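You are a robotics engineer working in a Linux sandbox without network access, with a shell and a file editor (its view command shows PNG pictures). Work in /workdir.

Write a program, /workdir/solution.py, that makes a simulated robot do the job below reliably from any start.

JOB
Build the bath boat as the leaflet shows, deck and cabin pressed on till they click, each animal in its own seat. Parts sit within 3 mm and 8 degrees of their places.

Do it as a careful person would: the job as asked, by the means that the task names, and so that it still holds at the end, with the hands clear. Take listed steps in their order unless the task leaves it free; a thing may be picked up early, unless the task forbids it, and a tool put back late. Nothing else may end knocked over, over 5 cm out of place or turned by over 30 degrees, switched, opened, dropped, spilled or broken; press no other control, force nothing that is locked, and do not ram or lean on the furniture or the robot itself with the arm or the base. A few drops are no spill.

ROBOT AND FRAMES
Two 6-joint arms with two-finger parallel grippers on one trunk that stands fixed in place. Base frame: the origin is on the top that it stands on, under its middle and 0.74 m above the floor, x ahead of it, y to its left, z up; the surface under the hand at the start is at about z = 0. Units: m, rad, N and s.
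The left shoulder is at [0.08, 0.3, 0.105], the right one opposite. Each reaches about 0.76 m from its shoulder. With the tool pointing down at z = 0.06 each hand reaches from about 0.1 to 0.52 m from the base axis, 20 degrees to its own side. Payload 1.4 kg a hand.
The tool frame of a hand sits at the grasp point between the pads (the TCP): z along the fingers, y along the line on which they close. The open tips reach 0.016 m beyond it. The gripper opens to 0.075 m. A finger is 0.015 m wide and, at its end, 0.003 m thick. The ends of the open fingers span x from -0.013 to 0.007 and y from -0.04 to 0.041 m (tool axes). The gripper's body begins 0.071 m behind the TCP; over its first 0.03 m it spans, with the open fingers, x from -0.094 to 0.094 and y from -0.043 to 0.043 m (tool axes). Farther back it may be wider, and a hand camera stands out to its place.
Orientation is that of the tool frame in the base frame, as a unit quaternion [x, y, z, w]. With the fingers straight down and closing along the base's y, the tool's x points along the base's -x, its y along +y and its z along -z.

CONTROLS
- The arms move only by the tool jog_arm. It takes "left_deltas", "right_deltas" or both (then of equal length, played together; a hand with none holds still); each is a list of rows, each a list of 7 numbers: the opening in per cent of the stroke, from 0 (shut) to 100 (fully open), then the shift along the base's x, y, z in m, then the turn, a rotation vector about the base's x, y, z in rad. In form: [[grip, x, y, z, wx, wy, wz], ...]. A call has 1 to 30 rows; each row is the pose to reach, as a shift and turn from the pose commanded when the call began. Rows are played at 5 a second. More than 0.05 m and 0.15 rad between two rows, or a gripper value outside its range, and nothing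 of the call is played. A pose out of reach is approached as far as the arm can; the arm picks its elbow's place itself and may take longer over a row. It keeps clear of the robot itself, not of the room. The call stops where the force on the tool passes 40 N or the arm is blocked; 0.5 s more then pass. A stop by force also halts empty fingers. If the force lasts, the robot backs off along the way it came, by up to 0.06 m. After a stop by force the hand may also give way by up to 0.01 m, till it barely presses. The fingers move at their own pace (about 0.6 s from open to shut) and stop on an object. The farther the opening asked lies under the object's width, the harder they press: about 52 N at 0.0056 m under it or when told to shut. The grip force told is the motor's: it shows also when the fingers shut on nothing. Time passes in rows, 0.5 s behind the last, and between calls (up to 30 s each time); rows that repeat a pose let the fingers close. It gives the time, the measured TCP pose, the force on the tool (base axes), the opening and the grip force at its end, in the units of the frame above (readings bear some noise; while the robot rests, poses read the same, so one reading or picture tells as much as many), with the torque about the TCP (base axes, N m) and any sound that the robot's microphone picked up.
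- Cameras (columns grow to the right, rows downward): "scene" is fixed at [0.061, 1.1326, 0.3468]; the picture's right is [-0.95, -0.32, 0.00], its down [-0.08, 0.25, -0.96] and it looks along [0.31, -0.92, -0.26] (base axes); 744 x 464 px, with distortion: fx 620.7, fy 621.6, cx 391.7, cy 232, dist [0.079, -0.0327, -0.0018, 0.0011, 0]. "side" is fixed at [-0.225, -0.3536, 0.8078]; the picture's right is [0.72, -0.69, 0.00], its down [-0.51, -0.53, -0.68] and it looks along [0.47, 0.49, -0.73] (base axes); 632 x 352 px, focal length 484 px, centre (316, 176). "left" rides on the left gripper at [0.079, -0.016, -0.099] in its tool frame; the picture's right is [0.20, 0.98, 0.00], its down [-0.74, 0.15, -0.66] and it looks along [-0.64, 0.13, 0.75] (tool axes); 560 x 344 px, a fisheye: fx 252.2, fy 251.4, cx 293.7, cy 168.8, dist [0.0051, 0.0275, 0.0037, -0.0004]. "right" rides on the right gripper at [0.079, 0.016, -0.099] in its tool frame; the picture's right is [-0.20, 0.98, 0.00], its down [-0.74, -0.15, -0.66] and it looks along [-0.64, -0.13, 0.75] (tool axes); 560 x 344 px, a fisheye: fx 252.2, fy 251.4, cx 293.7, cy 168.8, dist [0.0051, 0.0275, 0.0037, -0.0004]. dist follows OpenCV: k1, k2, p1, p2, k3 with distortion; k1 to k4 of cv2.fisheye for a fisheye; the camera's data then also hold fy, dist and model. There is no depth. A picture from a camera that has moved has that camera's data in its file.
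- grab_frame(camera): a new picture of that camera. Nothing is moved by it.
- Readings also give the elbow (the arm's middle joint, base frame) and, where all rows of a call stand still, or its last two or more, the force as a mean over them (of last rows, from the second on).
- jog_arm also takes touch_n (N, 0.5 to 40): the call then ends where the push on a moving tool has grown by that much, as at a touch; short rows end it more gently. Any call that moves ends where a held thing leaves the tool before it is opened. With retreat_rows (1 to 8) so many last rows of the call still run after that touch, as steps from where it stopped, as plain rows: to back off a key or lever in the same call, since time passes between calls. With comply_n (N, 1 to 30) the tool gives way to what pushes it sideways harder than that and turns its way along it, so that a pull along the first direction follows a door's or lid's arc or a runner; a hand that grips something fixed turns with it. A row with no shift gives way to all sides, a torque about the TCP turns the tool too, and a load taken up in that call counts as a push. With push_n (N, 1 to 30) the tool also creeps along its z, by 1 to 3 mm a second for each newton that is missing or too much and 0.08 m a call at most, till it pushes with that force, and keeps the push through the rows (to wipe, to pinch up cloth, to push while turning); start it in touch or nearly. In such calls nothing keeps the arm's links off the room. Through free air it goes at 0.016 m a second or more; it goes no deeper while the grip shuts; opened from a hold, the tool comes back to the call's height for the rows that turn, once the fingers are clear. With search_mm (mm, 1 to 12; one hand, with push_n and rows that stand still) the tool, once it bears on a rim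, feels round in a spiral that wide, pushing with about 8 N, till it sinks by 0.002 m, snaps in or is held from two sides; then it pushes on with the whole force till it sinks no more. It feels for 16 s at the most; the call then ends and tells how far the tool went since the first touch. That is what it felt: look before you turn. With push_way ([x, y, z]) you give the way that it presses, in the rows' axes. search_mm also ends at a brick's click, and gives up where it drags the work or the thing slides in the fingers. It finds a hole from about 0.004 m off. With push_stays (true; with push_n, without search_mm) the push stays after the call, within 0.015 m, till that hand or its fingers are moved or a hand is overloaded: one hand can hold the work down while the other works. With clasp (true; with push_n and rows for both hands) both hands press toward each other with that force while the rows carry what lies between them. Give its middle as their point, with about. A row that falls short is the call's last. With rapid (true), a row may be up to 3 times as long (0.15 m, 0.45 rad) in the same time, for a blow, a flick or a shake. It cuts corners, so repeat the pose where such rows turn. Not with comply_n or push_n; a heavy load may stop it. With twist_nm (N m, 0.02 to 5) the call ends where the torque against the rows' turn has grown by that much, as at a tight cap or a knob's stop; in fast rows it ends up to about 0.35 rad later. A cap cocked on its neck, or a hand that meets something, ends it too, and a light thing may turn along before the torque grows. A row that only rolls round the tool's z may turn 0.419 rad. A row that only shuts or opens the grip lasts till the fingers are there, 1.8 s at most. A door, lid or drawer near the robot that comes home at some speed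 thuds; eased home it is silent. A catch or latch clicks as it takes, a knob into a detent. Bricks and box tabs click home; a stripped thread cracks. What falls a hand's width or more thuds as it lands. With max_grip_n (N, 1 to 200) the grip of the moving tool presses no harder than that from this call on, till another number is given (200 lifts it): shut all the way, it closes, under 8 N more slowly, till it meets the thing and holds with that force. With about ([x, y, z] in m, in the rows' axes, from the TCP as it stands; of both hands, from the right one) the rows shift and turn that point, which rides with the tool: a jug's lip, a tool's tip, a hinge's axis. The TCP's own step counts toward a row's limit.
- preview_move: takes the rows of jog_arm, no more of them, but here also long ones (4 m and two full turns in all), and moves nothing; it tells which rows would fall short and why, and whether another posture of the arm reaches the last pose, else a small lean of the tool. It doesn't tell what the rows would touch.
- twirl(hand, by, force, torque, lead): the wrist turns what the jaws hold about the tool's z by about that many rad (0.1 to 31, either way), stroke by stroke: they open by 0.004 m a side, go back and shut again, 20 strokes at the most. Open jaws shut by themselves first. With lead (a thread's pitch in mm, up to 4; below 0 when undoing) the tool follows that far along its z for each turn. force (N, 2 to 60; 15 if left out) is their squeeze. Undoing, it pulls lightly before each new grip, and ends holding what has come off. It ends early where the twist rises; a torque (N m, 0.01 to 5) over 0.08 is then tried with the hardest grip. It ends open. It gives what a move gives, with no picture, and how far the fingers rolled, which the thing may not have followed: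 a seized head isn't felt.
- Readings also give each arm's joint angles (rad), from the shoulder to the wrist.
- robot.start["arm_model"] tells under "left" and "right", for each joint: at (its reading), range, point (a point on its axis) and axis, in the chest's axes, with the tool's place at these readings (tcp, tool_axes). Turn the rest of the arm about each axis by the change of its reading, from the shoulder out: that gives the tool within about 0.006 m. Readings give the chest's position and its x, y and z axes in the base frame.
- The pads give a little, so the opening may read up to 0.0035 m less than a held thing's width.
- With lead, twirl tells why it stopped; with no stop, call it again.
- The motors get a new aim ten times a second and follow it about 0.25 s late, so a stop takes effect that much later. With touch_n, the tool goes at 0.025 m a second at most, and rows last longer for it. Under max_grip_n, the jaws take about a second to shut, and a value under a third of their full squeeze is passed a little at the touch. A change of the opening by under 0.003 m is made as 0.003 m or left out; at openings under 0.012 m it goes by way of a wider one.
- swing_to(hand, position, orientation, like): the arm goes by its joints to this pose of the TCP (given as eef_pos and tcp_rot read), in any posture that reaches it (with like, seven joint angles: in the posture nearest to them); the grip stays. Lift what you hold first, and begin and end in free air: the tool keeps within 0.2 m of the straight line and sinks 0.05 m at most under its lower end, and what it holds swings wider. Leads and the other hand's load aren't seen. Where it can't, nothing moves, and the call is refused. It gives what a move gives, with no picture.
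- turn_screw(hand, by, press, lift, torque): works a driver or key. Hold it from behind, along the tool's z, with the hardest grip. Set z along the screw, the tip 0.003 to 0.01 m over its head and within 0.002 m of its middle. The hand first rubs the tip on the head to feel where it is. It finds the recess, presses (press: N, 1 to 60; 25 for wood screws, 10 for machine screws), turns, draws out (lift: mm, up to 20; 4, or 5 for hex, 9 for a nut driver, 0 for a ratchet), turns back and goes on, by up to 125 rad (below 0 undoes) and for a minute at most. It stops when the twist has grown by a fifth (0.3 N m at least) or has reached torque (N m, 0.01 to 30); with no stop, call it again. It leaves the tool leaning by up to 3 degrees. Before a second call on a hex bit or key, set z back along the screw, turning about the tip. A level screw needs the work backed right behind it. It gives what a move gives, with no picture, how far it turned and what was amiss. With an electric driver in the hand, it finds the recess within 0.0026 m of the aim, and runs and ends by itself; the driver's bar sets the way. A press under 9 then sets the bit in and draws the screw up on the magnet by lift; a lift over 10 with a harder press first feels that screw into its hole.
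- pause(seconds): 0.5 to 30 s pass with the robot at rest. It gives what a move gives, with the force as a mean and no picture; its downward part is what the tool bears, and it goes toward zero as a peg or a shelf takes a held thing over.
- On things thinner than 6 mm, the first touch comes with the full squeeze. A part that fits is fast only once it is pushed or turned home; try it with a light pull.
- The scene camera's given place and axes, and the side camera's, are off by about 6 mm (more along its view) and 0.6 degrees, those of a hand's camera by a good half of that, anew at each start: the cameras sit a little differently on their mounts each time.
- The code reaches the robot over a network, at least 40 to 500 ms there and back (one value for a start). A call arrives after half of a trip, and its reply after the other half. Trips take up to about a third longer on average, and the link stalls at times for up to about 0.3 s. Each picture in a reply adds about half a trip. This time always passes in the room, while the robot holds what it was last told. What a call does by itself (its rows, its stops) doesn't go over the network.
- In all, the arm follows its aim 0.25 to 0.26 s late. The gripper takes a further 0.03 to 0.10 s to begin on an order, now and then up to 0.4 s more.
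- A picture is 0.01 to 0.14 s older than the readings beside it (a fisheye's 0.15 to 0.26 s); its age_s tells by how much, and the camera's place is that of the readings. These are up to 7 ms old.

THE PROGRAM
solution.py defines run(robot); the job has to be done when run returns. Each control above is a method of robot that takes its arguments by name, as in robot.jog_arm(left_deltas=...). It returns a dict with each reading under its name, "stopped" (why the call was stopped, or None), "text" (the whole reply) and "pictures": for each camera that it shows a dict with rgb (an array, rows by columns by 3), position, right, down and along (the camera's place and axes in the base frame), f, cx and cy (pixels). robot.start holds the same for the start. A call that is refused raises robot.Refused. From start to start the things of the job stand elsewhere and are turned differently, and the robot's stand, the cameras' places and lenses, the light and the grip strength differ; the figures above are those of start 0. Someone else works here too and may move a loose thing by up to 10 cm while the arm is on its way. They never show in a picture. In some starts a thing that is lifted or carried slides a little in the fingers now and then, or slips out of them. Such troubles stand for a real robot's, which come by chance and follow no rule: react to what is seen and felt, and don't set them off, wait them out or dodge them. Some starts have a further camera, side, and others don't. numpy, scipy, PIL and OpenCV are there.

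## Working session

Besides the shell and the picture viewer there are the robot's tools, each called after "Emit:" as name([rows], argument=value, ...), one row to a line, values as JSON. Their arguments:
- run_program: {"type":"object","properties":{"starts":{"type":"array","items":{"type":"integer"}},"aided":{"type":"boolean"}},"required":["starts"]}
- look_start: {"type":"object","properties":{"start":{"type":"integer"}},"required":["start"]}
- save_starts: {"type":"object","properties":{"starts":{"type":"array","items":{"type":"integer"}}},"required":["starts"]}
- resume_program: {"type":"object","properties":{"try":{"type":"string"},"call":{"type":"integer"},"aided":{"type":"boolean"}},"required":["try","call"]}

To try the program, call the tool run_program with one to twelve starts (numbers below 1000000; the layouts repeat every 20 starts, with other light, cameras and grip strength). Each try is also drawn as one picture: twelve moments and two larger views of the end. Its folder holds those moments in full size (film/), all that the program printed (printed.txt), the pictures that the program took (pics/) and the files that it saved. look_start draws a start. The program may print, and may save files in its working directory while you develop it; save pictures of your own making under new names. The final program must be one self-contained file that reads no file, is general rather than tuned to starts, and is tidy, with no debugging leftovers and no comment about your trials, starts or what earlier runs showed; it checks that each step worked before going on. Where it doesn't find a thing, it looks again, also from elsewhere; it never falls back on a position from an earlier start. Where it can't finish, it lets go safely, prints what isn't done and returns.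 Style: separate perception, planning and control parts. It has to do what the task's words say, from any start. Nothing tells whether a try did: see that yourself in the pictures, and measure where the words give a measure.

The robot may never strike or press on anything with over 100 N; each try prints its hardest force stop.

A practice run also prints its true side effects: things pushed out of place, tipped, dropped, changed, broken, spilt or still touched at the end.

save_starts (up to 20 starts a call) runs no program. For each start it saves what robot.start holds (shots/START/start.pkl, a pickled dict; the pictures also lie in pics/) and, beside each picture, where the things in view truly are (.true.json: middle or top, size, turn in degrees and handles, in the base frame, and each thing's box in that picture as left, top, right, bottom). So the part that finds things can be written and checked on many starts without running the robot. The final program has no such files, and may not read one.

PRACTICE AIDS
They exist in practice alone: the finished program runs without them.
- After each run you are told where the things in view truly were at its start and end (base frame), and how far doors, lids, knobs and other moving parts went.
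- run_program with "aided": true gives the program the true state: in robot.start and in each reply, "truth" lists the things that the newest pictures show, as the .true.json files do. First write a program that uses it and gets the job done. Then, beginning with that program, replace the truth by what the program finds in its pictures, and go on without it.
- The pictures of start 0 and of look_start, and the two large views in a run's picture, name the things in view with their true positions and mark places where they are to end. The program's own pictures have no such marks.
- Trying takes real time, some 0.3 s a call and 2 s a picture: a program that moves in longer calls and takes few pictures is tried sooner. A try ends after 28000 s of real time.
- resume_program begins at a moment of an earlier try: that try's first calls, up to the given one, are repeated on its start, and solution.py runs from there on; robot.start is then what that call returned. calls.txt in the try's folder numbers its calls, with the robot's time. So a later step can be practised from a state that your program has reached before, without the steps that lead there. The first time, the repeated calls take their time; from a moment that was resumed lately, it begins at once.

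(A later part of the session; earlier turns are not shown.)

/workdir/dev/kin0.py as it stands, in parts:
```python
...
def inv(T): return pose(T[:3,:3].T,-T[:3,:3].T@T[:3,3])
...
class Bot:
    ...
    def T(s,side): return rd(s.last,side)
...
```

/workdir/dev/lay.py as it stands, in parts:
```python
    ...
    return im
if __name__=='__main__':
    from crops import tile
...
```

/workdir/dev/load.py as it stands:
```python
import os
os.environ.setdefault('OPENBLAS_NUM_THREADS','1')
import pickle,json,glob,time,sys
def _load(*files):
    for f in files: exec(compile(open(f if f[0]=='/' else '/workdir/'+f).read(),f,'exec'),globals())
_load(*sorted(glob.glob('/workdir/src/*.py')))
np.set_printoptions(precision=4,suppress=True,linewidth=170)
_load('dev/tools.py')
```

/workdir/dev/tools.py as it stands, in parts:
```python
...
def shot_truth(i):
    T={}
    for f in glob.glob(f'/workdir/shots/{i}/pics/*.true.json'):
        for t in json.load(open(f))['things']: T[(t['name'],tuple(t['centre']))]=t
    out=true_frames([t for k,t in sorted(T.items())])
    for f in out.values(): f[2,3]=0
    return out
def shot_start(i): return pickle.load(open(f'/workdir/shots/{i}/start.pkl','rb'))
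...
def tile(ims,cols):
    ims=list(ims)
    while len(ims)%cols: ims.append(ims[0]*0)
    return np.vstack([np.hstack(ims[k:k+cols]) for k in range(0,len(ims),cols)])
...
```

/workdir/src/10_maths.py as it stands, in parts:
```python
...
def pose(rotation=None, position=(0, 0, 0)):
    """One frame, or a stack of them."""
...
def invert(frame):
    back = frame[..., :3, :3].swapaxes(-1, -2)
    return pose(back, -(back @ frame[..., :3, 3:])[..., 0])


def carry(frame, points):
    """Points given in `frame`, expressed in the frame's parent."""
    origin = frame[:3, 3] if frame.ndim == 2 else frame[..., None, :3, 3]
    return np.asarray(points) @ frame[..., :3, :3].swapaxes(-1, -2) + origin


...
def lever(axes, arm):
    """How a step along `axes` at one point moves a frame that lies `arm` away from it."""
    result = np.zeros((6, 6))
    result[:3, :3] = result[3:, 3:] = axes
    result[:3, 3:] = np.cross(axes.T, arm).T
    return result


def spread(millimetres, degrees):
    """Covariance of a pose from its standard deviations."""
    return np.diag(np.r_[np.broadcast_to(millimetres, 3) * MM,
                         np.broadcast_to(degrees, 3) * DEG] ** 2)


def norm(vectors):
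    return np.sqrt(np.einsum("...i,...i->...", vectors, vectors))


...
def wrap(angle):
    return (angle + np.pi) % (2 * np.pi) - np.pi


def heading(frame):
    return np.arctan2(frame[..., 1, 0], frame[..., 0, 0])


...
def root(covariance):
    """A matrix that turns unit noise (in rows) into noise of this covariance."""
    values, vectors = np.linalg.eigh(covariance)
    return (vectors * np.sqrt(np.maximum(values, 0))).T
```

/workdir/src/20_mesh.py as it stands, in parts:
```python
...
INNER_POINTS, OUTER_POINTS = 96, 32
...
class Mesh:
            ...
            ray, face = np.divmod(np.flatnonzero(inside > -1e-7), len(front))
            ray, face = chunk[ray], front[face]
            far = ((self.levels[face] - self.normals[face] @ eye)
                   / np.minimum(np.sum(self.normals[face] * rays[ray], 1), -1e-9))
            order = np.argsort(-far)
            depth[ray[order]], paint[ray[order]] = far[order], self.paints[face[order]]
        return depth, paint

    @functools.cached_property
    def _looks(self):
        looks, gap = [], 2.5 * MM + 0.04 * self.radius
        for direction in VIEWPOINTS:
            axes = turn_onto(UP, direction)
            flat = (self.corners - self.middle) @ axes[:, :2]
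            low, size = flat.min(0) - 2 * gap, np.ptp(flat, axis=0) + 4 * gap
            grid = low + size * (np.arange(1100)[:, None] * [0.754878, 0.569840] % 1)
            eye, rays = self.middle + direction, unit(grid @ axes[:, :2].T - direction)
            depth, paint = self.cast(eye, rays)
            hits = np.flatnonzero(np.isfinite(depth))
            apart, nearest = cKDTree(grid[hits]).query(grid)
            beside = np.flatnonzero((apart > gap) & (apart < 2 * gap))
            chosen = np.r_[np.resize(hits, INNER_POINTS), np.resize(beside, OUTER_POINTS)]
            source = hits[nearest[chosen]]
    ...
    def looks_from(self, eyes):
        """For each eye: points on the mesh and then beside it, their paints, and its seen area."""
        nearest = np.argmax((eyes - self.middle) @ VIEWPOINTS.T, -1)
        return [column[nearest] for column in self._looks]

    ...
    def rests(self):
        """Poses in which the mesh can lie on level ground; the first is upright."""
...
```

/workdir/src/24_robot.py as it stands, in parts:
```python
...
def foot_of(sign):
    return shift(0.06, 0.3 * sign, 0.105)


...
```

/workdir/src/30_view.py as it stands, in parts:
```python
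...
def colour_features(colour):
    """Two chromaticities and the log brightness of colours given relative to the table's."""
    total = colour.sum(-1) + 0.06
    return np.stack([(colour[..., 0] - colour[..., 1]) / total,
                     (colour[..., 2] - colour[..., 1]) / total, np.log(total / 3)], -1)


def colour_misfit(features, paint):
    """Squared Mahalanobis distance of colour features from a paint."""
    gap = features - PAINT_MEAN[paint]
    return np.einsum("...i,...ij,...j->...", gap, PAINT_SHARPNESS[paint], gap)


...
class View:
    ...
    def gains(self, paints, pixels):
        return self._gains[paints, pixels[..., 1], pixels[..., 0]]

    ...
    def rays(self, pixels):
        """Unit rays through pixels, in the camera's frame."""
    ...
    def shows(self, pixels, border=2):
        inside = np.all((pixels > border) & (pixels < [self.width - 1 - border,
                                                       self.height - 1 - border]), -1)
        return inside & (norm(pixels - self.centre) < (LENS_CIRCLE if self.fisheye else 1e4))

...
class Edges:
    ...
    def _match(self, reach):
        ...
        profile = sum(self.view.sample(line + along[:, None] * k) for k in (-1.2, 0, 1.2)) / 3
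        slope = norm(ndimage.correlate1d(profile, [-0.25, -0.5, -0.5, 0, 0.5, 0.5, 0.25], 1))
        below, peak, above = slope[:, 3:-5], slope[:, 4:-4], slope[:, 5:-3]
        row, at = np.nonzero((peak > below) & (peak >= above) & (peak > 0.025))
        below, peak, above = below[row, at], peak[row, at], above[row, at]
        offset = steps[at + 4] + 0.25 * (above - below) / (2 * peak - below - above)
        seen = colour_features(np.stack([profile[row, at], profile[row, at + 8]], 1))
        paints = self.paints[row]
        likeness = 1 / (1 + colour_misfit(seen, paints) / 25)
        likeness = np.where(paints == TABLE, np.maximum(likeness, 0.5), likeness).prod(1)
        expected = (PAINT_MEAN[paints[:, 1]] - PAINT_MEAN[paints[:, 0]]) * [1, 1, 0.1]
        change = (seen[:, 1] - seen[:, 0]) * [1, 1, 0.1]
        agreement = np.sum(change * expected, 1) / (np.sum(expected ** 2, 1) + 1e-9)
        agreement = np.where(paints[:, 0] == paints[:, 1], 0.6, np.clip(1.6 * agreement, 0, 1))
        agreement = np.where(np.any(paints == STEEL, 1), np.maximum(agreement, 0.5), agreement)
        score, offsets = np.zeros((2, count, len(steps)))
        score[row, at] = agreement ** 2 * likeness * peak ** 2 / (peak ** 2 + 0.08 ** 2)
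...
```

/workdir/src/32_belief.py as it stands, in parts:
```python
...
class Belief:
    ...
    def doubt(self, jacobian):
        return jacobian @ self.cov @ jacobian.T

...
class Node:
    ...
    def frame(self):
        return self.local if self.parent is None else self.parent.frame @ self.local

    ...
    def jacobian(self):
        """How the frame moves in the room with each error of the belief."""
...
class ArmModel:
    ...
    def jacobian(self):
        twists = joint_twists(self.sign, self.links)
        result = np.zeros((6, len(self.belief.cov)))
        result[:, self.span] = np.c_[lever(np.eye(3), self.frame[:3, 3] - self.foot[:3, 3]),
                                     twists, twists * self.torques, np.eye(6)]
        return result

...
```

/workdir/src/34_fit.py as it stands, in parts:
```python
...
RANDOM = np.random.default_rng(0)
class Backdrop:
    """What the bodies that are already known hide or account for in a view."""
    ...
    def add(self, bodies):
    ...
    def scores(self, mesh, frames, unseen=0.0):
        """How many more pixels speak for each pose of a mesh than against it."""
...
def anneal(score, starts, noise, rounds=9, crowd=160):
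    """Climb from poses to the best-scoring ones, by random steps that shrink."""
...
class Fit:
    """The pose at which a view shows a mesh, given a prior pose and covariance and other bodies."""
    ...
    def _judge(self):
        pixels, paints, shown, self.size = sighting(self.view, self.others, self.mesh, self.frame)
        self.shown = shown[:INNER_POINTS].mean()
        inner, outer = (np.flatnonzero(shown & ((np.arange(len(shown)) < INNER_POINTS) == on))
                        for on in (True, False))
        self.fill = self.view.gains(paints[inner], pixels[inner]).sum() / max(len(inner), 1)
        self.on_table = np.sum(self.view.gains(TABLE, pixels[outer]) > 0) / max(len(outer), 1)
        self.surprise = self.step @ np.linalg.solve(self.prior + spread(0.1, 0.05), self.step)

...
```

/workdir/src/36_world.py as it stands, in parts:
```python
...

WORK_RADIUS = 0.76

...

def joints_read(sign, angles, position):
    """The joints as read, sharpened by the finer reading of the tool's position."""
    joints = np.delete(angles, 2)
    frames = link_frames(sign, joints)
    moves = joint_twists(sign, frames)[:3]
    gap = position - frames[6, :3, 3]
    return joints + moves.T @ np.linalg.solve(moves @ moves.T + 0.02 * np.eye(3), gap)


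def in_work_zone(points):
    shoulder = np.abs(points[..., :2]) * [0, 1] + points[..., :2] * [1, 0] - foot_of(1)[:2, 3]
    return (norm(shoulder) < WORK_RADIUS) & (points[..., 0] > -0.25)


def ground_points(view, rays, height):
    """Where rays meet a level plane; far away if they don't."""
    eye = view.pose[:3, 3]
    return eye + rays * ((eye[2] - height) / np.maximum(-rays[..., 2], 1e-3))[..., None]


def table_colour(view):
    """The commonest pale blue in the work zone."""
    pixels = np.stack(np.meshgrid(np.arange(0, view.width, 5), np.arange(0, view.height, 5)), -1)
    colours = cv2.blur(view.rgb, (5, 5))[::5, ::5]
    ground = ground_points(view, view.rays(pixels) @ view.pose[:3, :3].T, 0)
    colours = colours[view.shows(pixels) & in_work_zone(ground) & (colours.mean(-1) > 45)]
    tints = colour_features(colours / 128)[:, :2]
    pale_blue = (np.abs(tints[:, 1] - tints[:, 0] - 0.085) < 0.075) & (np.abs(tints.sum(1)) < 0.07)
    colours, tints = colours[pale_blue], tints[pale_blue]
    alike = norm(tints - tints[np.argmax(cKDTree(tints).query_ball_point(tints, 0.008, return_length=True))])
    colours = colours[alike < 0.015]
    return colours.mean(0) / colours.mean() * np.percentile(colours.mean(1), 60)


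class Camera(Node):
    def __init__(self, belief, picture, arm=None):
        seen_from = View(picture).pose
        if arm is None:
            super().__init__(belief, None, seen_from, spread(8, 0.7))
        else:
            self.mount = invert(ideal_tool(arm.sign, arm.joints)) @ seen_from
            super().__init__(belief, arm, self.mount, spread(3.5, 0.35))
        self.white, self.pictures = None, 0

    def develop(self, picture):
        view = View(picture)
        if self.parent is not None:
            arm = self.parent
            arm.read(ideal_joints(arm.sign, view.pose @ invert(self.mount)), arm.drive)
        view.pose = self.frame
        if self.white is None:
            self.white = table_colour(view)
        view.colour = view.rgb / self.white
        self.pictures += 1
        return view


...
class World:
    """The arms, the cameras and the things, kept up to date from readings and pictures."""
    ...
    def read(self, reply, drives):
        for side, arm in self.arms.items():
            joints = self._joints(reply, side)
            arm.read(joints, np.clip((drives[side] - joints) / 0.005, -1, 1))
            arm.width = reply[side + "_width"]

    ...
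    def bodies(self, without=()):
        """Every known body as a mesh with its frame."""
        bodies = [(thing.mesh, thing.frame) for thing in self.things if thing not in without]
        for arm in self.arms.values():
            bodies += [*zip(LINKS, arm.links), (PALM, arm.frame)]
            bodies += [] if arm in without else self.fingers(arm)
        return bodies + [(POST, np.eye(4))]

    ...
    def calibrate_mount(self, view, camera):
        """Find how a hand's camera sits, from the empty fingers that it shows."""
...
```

```bash
cd /workdir/dev && cat > t9.py <<'EOF'
from load import *
ims=[]
for i,c in ((7,'side'),(9,'scene'),(7,'left'),(1,'right'),(9,'left'),(0,'side')):
    p=shot_start(i)['pictures'][c];ims.append(cv2.resize(p['rgb'][:,:,::-1],(600,360)))
cv2.imwrite('v/a.png',tile(ims,3))
EOF
python3 t9.py; python3 t8.py > t8.out; tail -36 t8.out | cut -c1-170
```

```text
11 scene 464 [120. 142. 157.] 11  !ballast(s0.45 f-0.03 541) 0.4s
11 right 344 [ 86. 101. 111.] 4  fingers 0.52 0.3s
11 left 344 [106. 122. 132.] 5  fingers 0.55 0.3s
11 side 352 [139. 146. 148.] 6  !roof(s0.52 f-0.89 306) !fox(s0.48 f-0.25 69) !deck(s0.44 f-0.88 1147) 0.2s
12 scene 464 [ 98. 106. 108.] 14  0.4s
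12 right 344 [82. 86. 87.] 4  fingers 0.51 !ballast(s0.47 f-0.17 355) 0.2s
12 left 344 [105. 115. 125.] 6  fingers 0.57 0.3s
12 side 352 [105. 116. 120.] 10  !lifebuoy(s0.27 f0.23 67) 0.3s
13 scene 464 [100. 115. 122.] 12  0.3s
13 right 344 [ 86. 102. 112.] 1  fingers 0.55 0.2s
13 left 344 [ 86.  98. 105.] 8  fingers 0.65 0.3s
13 side 352 [ 86.  98. 105.] 11  !lifebuoy(s0.27 f0.01 72) 0.3s
14 scene 464 [ 95. 113. 126.] 11  0.3s
14 right 344 [ 95. 112. 122.] 2  fingers 0.46 0.2s
14 left 344 [ 92. 106. 115.] 8  fingers 0.55 0.3s
14 side 352 [101. 115. 130.] 7  0.2s
15 scene 464 [116. 139. 150.] 9  !mast(s0.22 f0.04 66) 0.3s
15 right 344 [101. 121. 133.] 4  fingers 0.60 0.2s
15 left 344 [ 92. 110. 120.] 4  fingers 0.43 0.3s
15 side 352 [100. 119. 130.] 13  !ballast(s0.60 f-0.26 90) 0.3s
16 scene 464 [ 99. 109. 114.] 11  0.4s
16 right 344 [76. 87. 93.] 4  fingers 0.49 0.2s
16 left 344 [101. 113. 123.] 4  fingers 0.58 0.3s
16 side 352 [109. 122. 130.] 6  !ballast(s0.56 f-0.38 62) 0.2s
17 scene 464 [ 93. 112. 122.] 13  !ballast(s0.51 f-0.10 610) 0.4s
17 right 344 [85. 94. 99.] 5  fingers 0.45 0.3s
17 left 344 [110. 131. 141.] 5  fingers 0.31 0.3s
17 side 352 [ 93. 107. 115.] 12  !lifebuoy(s0.29 f0.22 77) 0.3s
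18 scene 464 [ 98. 110. 117.] 10  0.3s
18 right 344 [ 96. 110. 119.] 2  fingers 0.53 0.2s
18 left 344 [ 81.  93. 101.] 6  fingers 0.66 0.3s
18 side 352 [ 99. 120. 138.] 8  0.2s
19 scene 464 [ 95. 110. 117.] 10  !mast(s0.26 f0.42 105) 0.3s
19 right 344 [ 99. 111. 116.] 4  fingers 0.54 0.2s
19 left 344 [ 83.  97. 103.] 8  fingers 0.55 0.3s
19 side 352 [ 94. 111. 118.] 13  0.3s
```

View /workdir/dev/v/a.png

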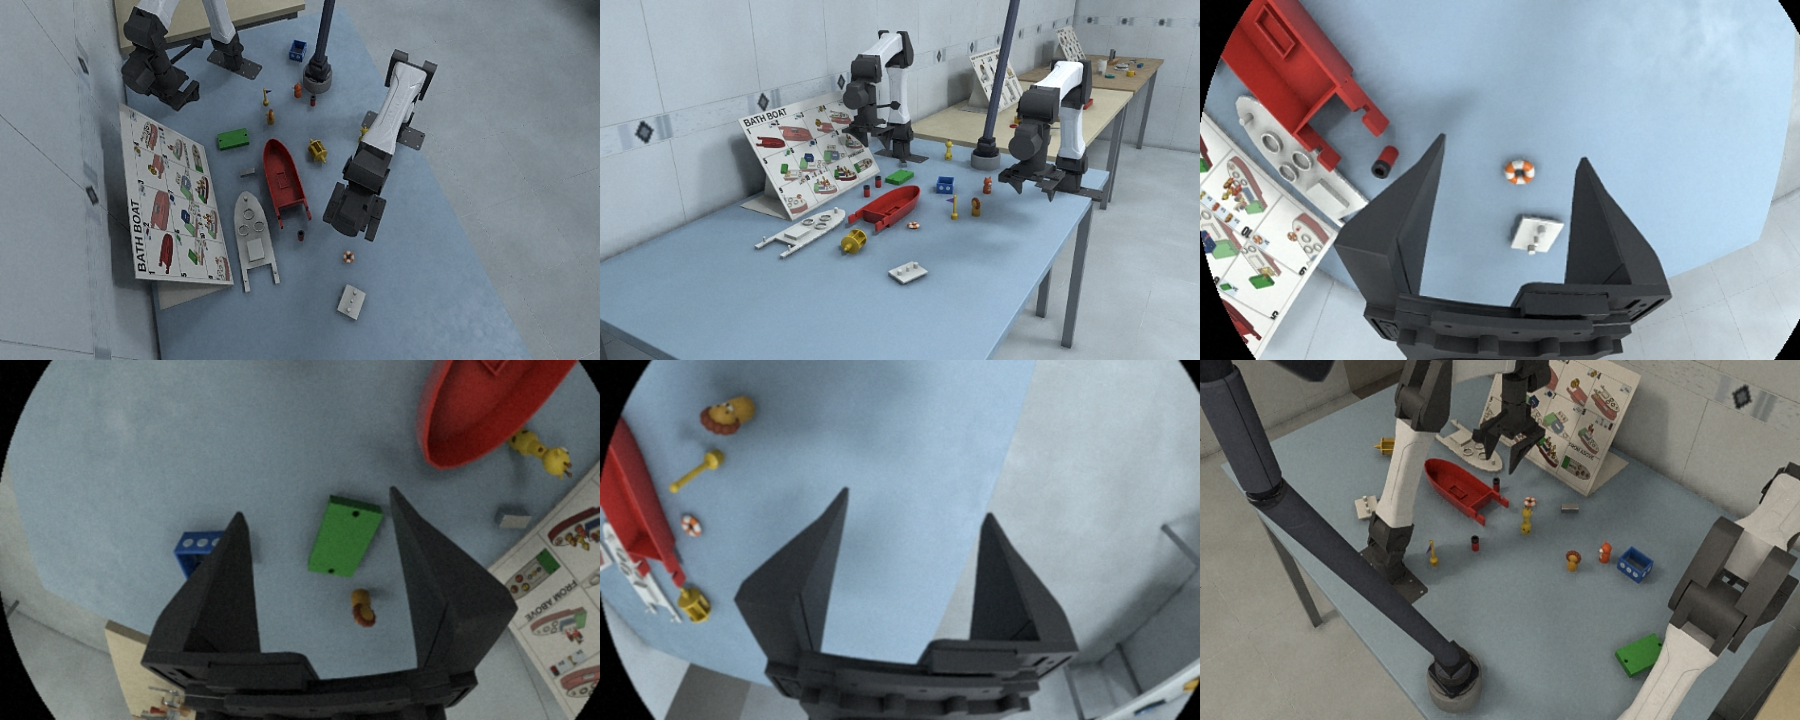

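```bash
cd /workdir && python3 - <<'EOF'
s=open('src/36_world.py').read()
a=s.index("def table_colour");b=s.index("class Camera")
s=s[:a]+'''def table_colour(view):
    """The bluest of the pale colours that cover much of the work zone."""
    pixels = np.stack(np.meshgrid(np.arange(0, view.width, 5), np.arange(0, view.height, 5)), -1)
    colours = cv2.blur(view.rgb, (5, 5))[::5, ::5]
    ground = ground_points(view, view.rays(pixels) @ view.pose[:3, :3].T, 0)
    colours = colours[view.shows(pixels) & in_work_zone(ground) & (colours.mean(-1) > 45)]
    tints = colour_features(colours / 128)[:, :2]
    blueness = tints[:, 1] - tints[:, 0]
    company = cKDTree(tints).query_ball_point(tints, 0.006, return_length=True) * (blueness < 0.2)
    tint = tints[np.argmax(np.where(company > 0.25 * company.max(), blueness, -1))]
    for _ in range(8):
        alike = norm(tints - tint) < 0.012
        tint = tints[alike].mean(0)
    return colours[alike].mean(0) / colours[alike].mean() * np.percentile(colours[alike].mean(1), 60)


'''+s[b:]
open('src/36_world.py','w').write(s)
EOF
cd dev; python3 t8.py > t8.out; grep -c '!deck\|!roof' t8.out; cat > t10.py <<'EOF'
from load import *
D=pickle.load(open('paint.pkl','rb'))
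names='TABLE RED WHITE YELLOW LEMON OCHRE BROWN ORANGE GREEN BLUE PURPLE BLACK STEEL GLASS'.split()
cols=[(255,200,150),(0,0,255),(255,255,255),(0,200,255),(0,255,150),(40,120,200),(60,60,130),(0,110,255),(0,200,0),(255,60,0),(200,0,160),(90,90,90),(200,160,255),(255,255,0)]
im=np.zeros((800,1700,3),np.uint8);rng=np.random.default_rng(0)
M=[];S=[]
for q,n in enumerate(names):
    sets=[d[4] for d in D if d[3]==q and len(d[4])]
    if not sets: print(n,'none');continue
    F=np.concatenate([f[rng.choice(len(f),min(len(f),60))] for f in sets])
    m=np.median(F,0);C=np.cov(F.T)
    for _ in range(30):
        d=F-m;w=8/(5+np.einsum('ni,ij,nj->n',d,np.linalg.inv(C),d));m=w@F/w.sum();C=(d.T*w)@d/len(F)
    sd=np.sqrt(np.diag(C));print(n,len(sets),len(F),m.round(3),sd.round(3),(C/np.outer(sd,sd))[[0,0,1],[1,2,2]].round(2))
    for f in F[rng.choice(len(F),min(len(F),1500))]:
        cv2.circle(im,(int(330+f[0]*900),int(400-f[1]*1100)),1,cols[q],-1)
        cv2.circle(im,(int(1300+(f[1]-f[0])*(600 if q not in (0,2,11,12,13) else 1500)),int(250-f[2]*250)),1,cols[q],-1) if q in (0,2,11,12,13) else 0
cv2.imwrite('v/a.png',im)
EOF
python3 t10.py
```

```text
1
TABLE 77 4620 [ 0.001  0.    -0.087] [0.004 0.003 0.123] [ 0.05 -0.09  0.  ]
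RED 143 7043 [ 0.445 -0.023 -0.935] [0.086 0.011 0.216] [-0.74 -0.19 -0.12]
WHITE 181 7608 [ 0.048 -0.038  0.136] [0.005 0.004 0.179] [-0.46  0.11  0.24]
YELLOW 88 4874 [ 0.14  -0.242 -0.45 ] [0.02  0.036 0.274] [-0.88 -0.46  0.51]
LEMON 46 2635 [ 0.112 -0.234 -0.243] [0.009 0.018 0.214] [-0.6   0.07  0.08]
OCHRE 52 2530 [ 0.169 -0.197 -0.423] [0.012 0.016 0.208] [-0.72  0.45 -0.19]
BROWN 58 1801 [ 0.29  -0.104 -0.781] [0.029 0.021 0.22 ] [-0.53 -0.09  0.27]
ORANGE 77 3426 [ 0.337 -0.117 -0.507] [0.042 0.017 0.251] [-0.11 -0.39 -0.23]
GREEN 44 2631 [-0.2   -0.256 -0.576] [0.026 0.026 0.204] [0.89 0.45 0.12]
BLUE 49 2916 [-0.124  0.192 -0.997] [0.027 0.036 0.305] [-0.87  0.43 -0.58]
PURPLE 29 724 [ 0.108  0.156 -0.678] [0.019 0.033 0.192] [ 0.29 -0.01 -0.13]
BLACK 91 3514 [ 0.042 -0.012 -1.364] [0.042 0.012 0.315] [-0.01 -0.31 -0.11]
STEEL 53 2753 [ 0.023 -0.016 -0.368] [0.016 0.012 0.281] [-0.85  0.63 -0.57]
GLASS 35 1367 [-0.015  0.003 -0.235] [0.01  0.005 0.185] [-0.18  0.2  -0.17]
```

View /workdir/dev/v/a.png

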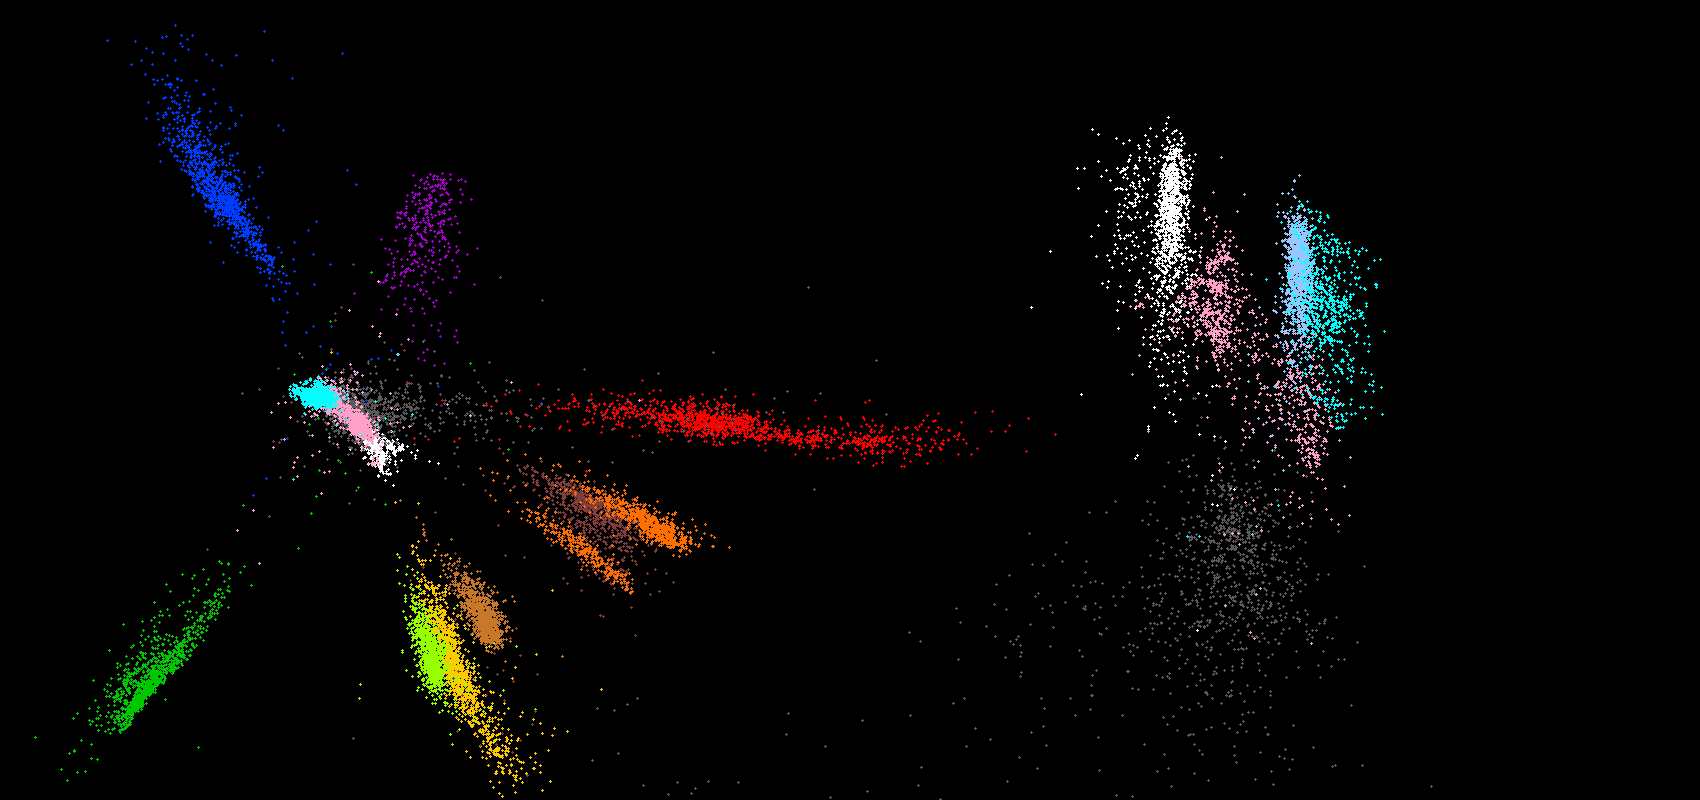

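```bash
cd /workdir && cat > src/28_palette.py <<'EOF'
# ======================================================================================
# Models: the paints, relative to the colour of the table
# ======================================================================================

PAINTS = np.array([  # mean and spread of the three colour features, and their correlations
    (0.001, 0.000, -0.12, 0.007, 0.005, 0.21, 0.00, 0.00, 0.00),  # table
    (0.445, -0.023, -0.93, 0.105, 0.016, 0.30, -0.65, -0.15, -0.10),  # red
    (0.049, -0.038, 0.10, 0.009, 0.007, 0.25, -0.35, 0.00, 0.10),  # white
    (0.140, -0.242, -0.45, 0.024, 0.046, 0.33, -0.80, -0.40, 0.45),  # yellow
    (0.112, -0.230, -0.28, 0.014, 0.030, 0.28, -0.55, 0.00, 0.10),  # lemon
    (0.169, -0.197, -0.43, 0.017, 0.024, 0.27, -0.65, 0.30, -0.15),  # ochre
    (0.290, -0.104, -0.78, 0.040, 0.028, 0.28, -0.50, 0.00, 0.20),  # brown
    (0.330, -0.117, -0.50, 0.055, 0.024, 0.31, -0.20, -0.30, -0.20),  # orange
    (-0.195, -0.250, -0.58, 0.038, 0.040, 0.28, 0.85, 0.30, 0.10),  # green
    (-0.124, 0.192, -0.98, 0.035, 0.046, 0.37, -0.80, 0.40, -0.50),  # blue
    (0.108, 0.150, -0.68, 0.026, 0.045, 0.27, 0.25, 0.00, -0.10),  # purple
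    (0.035, -0.015, -1.35, 0.038, 0.017, 0.38, -0.10, -0.20, 0.00),  # black
    (0.023, -0.016, -0.40, 0.015, 0.011, 0.30, -0.80, 0.55, -0.50),  # steel
    (-0.015, 0.003, -0.25, 0.016, 0.010, 0.26, -0.20, 0.10, -0.10),  # glass
])
PAINT_MEAN = PAINTS[:, :3]
PAINT_SHARPNESS = np.linalg.inv([np.array([(1, a, b), (a, 1, c), (b, c, 1)]) * np.outer(spreads, spreads)
                                 for *spreads, a, b, c in PAINTS[:, 3:]])
ANY_COLOUR = 12.0  # the likelihood of a colour that belongs to none of the paints
LENS_CIRCLE = 292  # px; a fisheye picture is black beyond it

EOF
python3 - <<'EOF'
s=open('/workdir/src/30_view.py').read()
s=s.replace("likeness = 1 / (1 + colour_misfit(seen, paints) / 25)","likeness = 1 / (1 + colour_misfit(seen, paints) / 60)")
open('/workdir/src/30_view.py','w').write(s)
s=open('/workdir/src/20_mesh.py').read()
s=s.replace('''    @functools.cached_property
    def centre(self):''','''    @functools.cached_property
    def main_paints(self):
        shares = np.bincount(self._looks[1].ravel()) / self._looks[1].size
        return np.flatnonzero(shares > 0.2)

    @functools.cached_property
    def centre(self):''')
open('/workdir/src/20_mesh.py','w').write(s)
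EOF
cat > src/35_detect.py <<'EOF'
# ======================================================================================
# Perception: finding things that are not yet known
# ======================================================================================

WORK_RADIUS = 0.76


def lying(millimetres, degrees):
    """The covariance of a thing that is known to stand on the table."""
    return spread((millimetres, millimetres, 0.15), (0.1, 0.1, degrees))


def in_work_zone(points):
    aside = np.abs(points[..., 1]) - foot_of(1)[1, 3]
    return (np.hypot(points[..., 0] - foot_of(1)[0, 3], aside) < WORK_RADIUS) & (points[..., 0] > -0.25)


def ground_points(view, rays, height):
    """Where rays meet a level plane; far away if they don't."""
    eye = view.pose[:3, 3]
    return eye + rays * (np.maximum(eye[2] - height, 0) / np.maximum(-rays[..., 2], 1e-3))[..., None]


def propose(backdrop, mesh, rests, cells):
    """The pose of a mesh, lying in one of its rests, that best accounts for a patch of the view."""
    count = 300 if len(rests) == 1 else 900
    eye, rays = backdrop.view.pose[:3, 3], backdrop.rays[cells]
    rays = rays[RANDOM.integers(len(rays), size=count)]
    frames = pose(rot_z(RANDOM.uniform(0, 2 * np.pi, count))) @ rests[np.arange(count) % len(rests)]
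    points = mesh.looks_from(mesh.middle - np.einsum("ki,kij->kj", rays, frames[:, :3, :3]))[0]
    anchors = carry(frames, points[np.arange(count), RANDOM.integers(INNER_POINTS, size=count), None])
    frames[:, :3, 3] += ground_points(backdrop.view, rays, anchors[:, 0, 2]) - anchors[:, 0]
    reach = 2 + 0.2 * mesh.radius / MM
    return anneal(lambda tried: backdrop.scores(mesh, tried, -0.2), frames,
                  root(spread((reach, reach, 0), (0, 0, 25))), rounds=7, crowd=120)


def best_turn(view, others, mesh, frame, prior, turns):
    """The best of the fits that start from a pose turned about its own axis in so many ways."""
    fits = [Fit(view, others, mesh, turned, prior, turned)
            for turned in frame @ pose(rot_z(np.arange(turns) * 2 * np.pi / turns))]
    return max(fits, key=lambda fit: fit.merit)


class Search:
    """Goes through the patches of a view that nothing accounts for, the largest first."""

    def __init__(self, view, bodies, allowed, camera_doubt):
        self.view, self.bodies, self.camera_doubt = view, list(bodies), camera_doubt
        self.backdrop = Backdrop(view, bodies)
        ground = ground_points(view, self.backdrop.rays, 0.02)
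        self.open = (allowed(ground) & (view.gains(TABLE, self.backdrop.pixels) < 0.5)
                     & view.shows(self.backdrop.pixels))

    def finds(self, wanted):
        """Yield (mesh, fit) for each thing found; `wanted` gives the rests to try for each mesh."""
        masks = {mesh: np.any([self.view.gains(paint, self.backdrop.pixels) > 0.3
                               for paint in mesh.main_paints], 0) for mesh in wanted}
        for _ in range(24):
            free = self.open & ~self.backdrop.taken
            patch = max((largest_patch(mask & free) for mask in masks.values()), key=np.sum)
            if patch.sum() < 4:
                return
            rivals = [mesh for mesh in wanted if np.sum(masks[mesh] & patch) > 0.3 * patch.sum()]
            fit = self._explain(patch, {mesh: wanted[mesh] for mesh in rivals})
            if fit is None:
                self.open &= ~patch
            else:
                self.bodies.append((fit.mesh, fit.frame))
                self.backdrop.add(self.bodies[-1:])
                self.open &= ~(patch & self.backdrop.taken)
                yield fit

    def _explain(self, patch, rivals):
        proposals = [(*propose(self.backdrop, mesh, rests, patch), mesh) for mesh, rests in rivals.items()]
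        best = max(score for _, score, _ in proposals)
        fits = [self._refine(mesh, frame) for frame, score, mesh in proposals
                if score > max(0.7 * best, 12)]
        fits = [fit for fit in fits if fit.support > 0.25 and fit.fill > 0 and fit.on_table > 0.25]
        return max(fits, key=lambda fit: fit.merit, default=None)

    def _refine(self, mesh, frame):
        prior = self.camera_doubt(frame[:3, 3]) + lying(3, 10)
        if frame[2, 2] < 0.99:
            prior = prior + spread((0, 0, 1), (8, 8, 0))
        return Fit(self.view, self.bodies, mesh, frame, prior, frame)


def largest_patch(mask):
    labels, count = ndimage.label(mask, np.ones((3, 3)))
    return labels == 1 + np.argmax(np.bincount(labels.ravel())[1:]) if count else mask

EOF
python3 - <<'EOF'
s=open('/workdir/src/36_world.py').read()
a=s.index("WORK_RADIUS");b=s.index("def joints_read")
s=s[:a]+"\n"+s[b:]
a=s.index("def in_work_zone");b=s.index("def table_colour")
s=s[:a]+s[b:]
s=s.replace('''    def develop(self, picture):''','''    def doubt_at(self, point):
        """How far off a thing at this point may seem, from the doubt about the camera alone."""
        return self.belief.doubt(lever(np.eye(3), point - self.frame[:3, 3]) @ self.jacobian())

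    def develop(self, picture):''')
open('/workdir/src/36_world.py','w').write(s)
s=open('/workdir/src/34_fit.py').read()
s=s.replace('''        self.surprise =''','''        self.merit = self.size * (self.fill + self.support - 0.5)
        self.surprise =''')
open('/workdir/src/34_fit.py','w').write(s)
EOF
cat > dev/t11.py <<'EOF'
from load import *
NAME={d.mesh:d.name for d in STEPS}
def err(n,f,T):
    c=[k for k in T if k.split()[-1]==n.split()[-1]]
    k=min(c,key=lambda k:norm(T[k][:2,3]-f[:2,3]));tu=[d.turns for d in STEPS if d.name==k][0]
    return norm(T[k][:2,3]-f[:2,3])/MM,(abs(wrap((heading(f)-heading(T[k]))*tu))/tu/DEG if tu else 0)
if __name__=='__main__':
  R=[]
  for i in map(int,sys.argv[1:]):
    s=shot_start(i);w=World(s);T=shot_truth(i)
    if 'leaflet' in T: w.leaflet.put(None,T['leaflet'],lying(2,1));w.leaflet.found=True
    for c,p in s['pictures'].items():
        t0=time.time();cam=w.cameras[c];v=cam.develop(p);out=''
        if cam.parent: f=w.calibrate_mount(v,cam)
        L=invert(w.leaflet.frame)
        S=Search(v,w.bodies(),lambda g:in_work_zone(g)&(carry(L,g.reshape(-1,3)).reshape(g.shape)[...,0]<.12),cam.doubt_at)
        for f in S.finds({d.mesh:d.mesh.rests[:1] for d in STEPS}):
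            n=NAME[f.mesh];e,a=err(n,f.frame,T);R.append((i,c,n,e,a,f.support,f.fill,f.shown,f.size,f.scale*MM,f.on_table))
            out+=' %s%s(%d,%d)'%('**' if e>45 else '*' if a>25 else '',n.split()[-1],e,a)
        print(i,c,out,'%.1fs'%(time.time()-t0),flush=True)
  pickle.dump(R,open('det%s.pkl'%sys.argv[1],'wb'))
EOF
cd dev; (python3 t11.py $(seq 10 19) > t11b.out &) ; python3 t11.py $(seq 0 9) | cut -c1-260
```

```text
0 scene  hull(12,0) wheel(14,0) roof(8,0) hood(16,0) giraffe(16,6) mast(8,5) funnel(11,0) lion(19,2) **ballast(548,2) **cabin(54,20) funnel(15,0) **ballast(354,20) *fox(23,98) deck(13,0) lifebuoy(16,0) 3.6s
0 right  cabin(2,1) fox(5,6) **ballast(502,43) 1.2s
0 left  hull(3,1) deck(5,1) *giraffe(6,35) funnel(2,0) *fox(13,42) lifebuoy(3,0) cabin(7,9) *lion(14,157) **ballast(238,50) ballast(8,1) 1.4s
0 side  hull(3,0) deck(3,0) hood(1,0) cabin(0,0) roof(3,0) *giraffe(3,145) *fox(3,146) wheel(5,7) *lion(8,179) mast(2,1) funnel(2,0) ballast(2,2) lifebuoy(2,0) 2.0s
1 scene  hull(14,2) cabin(4,0) hood(4,0) deck(33,24) lion(4,0) wheel(11,0) giraffe(8,5) roof(11,1) fox(6,0) funnel(5,0) funnel(7,0) mast(8,4) lifebuoy(19,0) ballast(12,1) 2.1s
1 right  hull(20,3) hood(7,3) giraffe(19,1) *cabin(19,83) ballast(21,4) **roof(461,27) **ballast(121,67) *lion(10,166) 1.1s
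1 left  deck(22,1) **ballast(133,63) **ballast(465,62) *giraffe(12,176) funnel(20,0) lion(22,12) **roof(551,60) **ballast(357,64) ballast(13,3) **ballast(380,11) **ballast(298,60) 1.4s
1 side  deck(4,0) hull(7,0) wheel(8,0) roof(8,0) hood(10,1) cabin(9,0) *giraffe(6,111) *fox(7,61) mast(7,1) lion(9,6) **ballast(429,58) funnel(10,0) ballast(13,1) 1.2s
2 scene  hull(7,0) hood(5,0) deck(32,2) cabin(8,2) wheel(17,1) *fox(1,126) lion(4,2) funnel(13,0) funnel(13,0) mast(15,11) **ballast(222,17) lifebuoy(14,0) 2.0s
2 right  cabin(10,0) deck(14,0) ballast(12,5) funnel(4,0) **ballast(341,9) 1.5s
2 left  hull(16,3) roof(7,4) deck(20,3) wheel(12,3) lifebuoy(3,0) *cabin(34,89) **ballast(386,72) **ballast(615,38) **ballast(330,8) 1.2s
2 side  hull(1,0) deck(1,0) hood(3,0) roof(11,0) wheel(9,1) **ballast(341,14) **ballast(250,39) lion(4,4) *giraffe(4,93) cabin(3,0) **ballast(739,58) *mast(7,52) funnel(6,0) **ballast(284,16) funnel(3,0) **ballast(498,12) **ballast(58,62) ballast(6,21) 1.7s
3 scene  cabin(4,0) hood(5,0) fox(7,1) lion(1,0) wheel(12,0) *giraffe(6,120) roof(19,2) **roof(378,29) *mast(28,34) ballast(24,0) lifebuoy(28,0) hull(22,0) **ballast(319,1) 1.8s
3 right  **roof(411,28) giraffe(24,1) **roof(249,85) funnel(33,0) ballast(35,3) funnel(26,0) **roof(273,61) 1.4s
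3 left  hull(8,0) wheel(1,1) **ballast(270,83) deck(4,0) funnel(5,0) **ballast(295,87) funnel(5,0) lifebuoy(14,0) 0.9s
3 side  hull(1,0) deck(1,0) hood(4,0) cabin(5,1) roof(10,0) wheel(9,1) giraffe(2,1) lion(2,0) fox(7,5) funnel(3,0) funnel(2,0) ballast(2,1) *mast(5,61) 1.5s
4 scene  hull(8,0) hood(6,0) cabin(6,0) deck(21,0) fox(7,5) lion(7,0) wheel(17,0) funnel(6,0) **ballast(188,33) mast(13,5) funnel(12,0) 1.4s
4 right  cabin(8,0) lion(8,0) *fox(8,176) deck(13,0) **ballast(379,4) 0.9s
4 left  hull(10,0) roof(11,0) deck(9,1) wheel(10,0) lifebuoy(11,0) *mast(11,43) **roof(379,81) **ballast(184,84) **ballast(336,8) **ballast(161,3) 1.2s
4 side  hull(5,0) deck(9,0) hood(4,0) cabin(6,2) **ballast(540,53) giraffe(2,1) *fox(5,48) lion(6,1) funnel(4,0) wheel(10,1) 1.3s
5 scene  hull(13,0) hood(16,0) cabin(16,0) wheel(28,2) **deck(80,2) **roof(49,87) *mast(22,30) lion(40,0) funnel(34,0) funnel(42,0) *giraffe(44,152) **ballast(357,52) funnel(33,0) 1.9s
5 right  ballast(1,4) *giraffe(3,171) 0.8s
5 left  deck(8,0) **hull(172,102) roof(2,1) wheel(12,1) lion(5,1) giraffe(1,2) lifebuoy(5,0) funnel(5,0) 1.3s
5 side  deck(7,0) hull(4,0) wheel(3,0) roof(11,0) cabin(7,0) hood(6,0) ballast(4,3) **ballast(55,82) *fox(4,156) *lion(5,84) *giraffe(5,70) funnel(4,0) lifebuoy(4,0) 1.7s
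6 scene  hull(9,0) deck(14,0) cabin(7,1) hood(1,0) wheel(15,3) *giraffe(2,54) funnel(1,0) *roof(11,88) *lion(9,158) lifebuoy(3,0) *fox(3,27) mast(11,10) funnel(0,0) **ballast(212,61) 2.0s
6 right  deck(17,0) giraffe(16,2) **roof(646,72) fox(17,19) hull(16,0) lifebuoy(18,0) funnel(16,0) **ballast(236,74) funnel(16,0) ballast(15,10) *mast(16,87) **ballast(120,28) **ballast(111,13) 2.2s
6 left  hull(7,2) **roof(329,69) wheel(17,1) mast(6,1) **ballast(385,84) **ballast(266,6) **ballast(512,34) 1.8s
6 side  hull(5,0) deck(5,0) hood(4,0) cabin(5,0) **ballast(423,76) wheel(5,0) *giraffe(5,79) *fox(3,31) lion(4,0) funnel(4,0) **ballast(409,59) mast(5,14) lifebuoy(5,0) funnel(4,0) ballast(6,0) **ballast(367,87) **ballast(550,25) 1.5s
7 scene  hull(8,0) cabin(3,0) deck(17,0) hood(5,0) fox(10,4) *giraffe(6,154) lion(5,0) **ballast(592,6) mast(9,2) *wheel(15,39) **ballast(392,88) ballast(9,0) 1.3s
7 right  hood(12,2) deck(24,2) hull(22,1) ballast(17,4) **ballast(352,79) **ballast(345,78) 1.0s
7 left  hull(18,3) deck(21,2) roof(7,2) lifebuoy(4,0) funnel(14,0) **ballast(169,2) 0.8s
7 side  deck(5,0) hull(7,0) roof(4,0) hood(8,0) **ballast(580,5) cabin(9,0) wheel(7,0) **ballast(559,53) lifebuoy(5,0) *fox(9,108) **ballast(79,84) funnel(8,0) funnel(6,0) lion(9,1) **ballast(636,15) ballast(7,0) 1.7s
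8 scene  deck(24,0) hull(7,4) wheel(30,0) hood(30,1) roof(23,0) mast(27,2) **lion(63,7) **cabin(61,84) funnel(35,0) **giraffe(54,2) **funnel(45,0) **fox(55,52) **ballast(52,11) 1.6s
8 right  ballast(13,4) funnel(10,0) 0.3s
8 left  hull(11,3) deck(6,3) wheel(6,3) **ballast(152,74) **ballast(197,61) **ballast(314,14) 0.8s
8 side  hull(7,0) deck(5,0) hood(7,0) cabin(7,0) *giraffe(10,32) lion(9,0) mast(6,14) wheel(6,4) funnel(9,0) roof(7,0) funnel(5,0) 1.1s
9 scene  hull(3,0) deck(19,0) roof(22,0) wheel(1,0) hood(4,0) cabin(3,2) lion(3,0) giraffe(11,8) fox(7,11) mast(3,0) **ballast(542,47) funnel(3,0) lifebuoy(3,0) funnel(3,0) 1.8s
9 right  hull(37,10) hood(14,0) cabin(12,1) funnel(15,0) funnel(19,0) **roof(376,65) mast(18,1) *lion(30,130) **ballast(542,84) 1.1s
9 left  hull(24,9) deck(30,16) lion(3,3) wheel(17,0) mast(7,6) lifebuoy(16,0) **ballast(522,70) 1.0s
9 side  hull(2,0) deck(2,0) roof(3,0) wheel(3,0) hood(4,0) cabin(3,0) *giraffe(5,147) *fox(5,124) lion(4,1) mast(3,0) funnel(3,0) funnel(3,0) deck(2,0) **ballast(328,39) 1.3s
```

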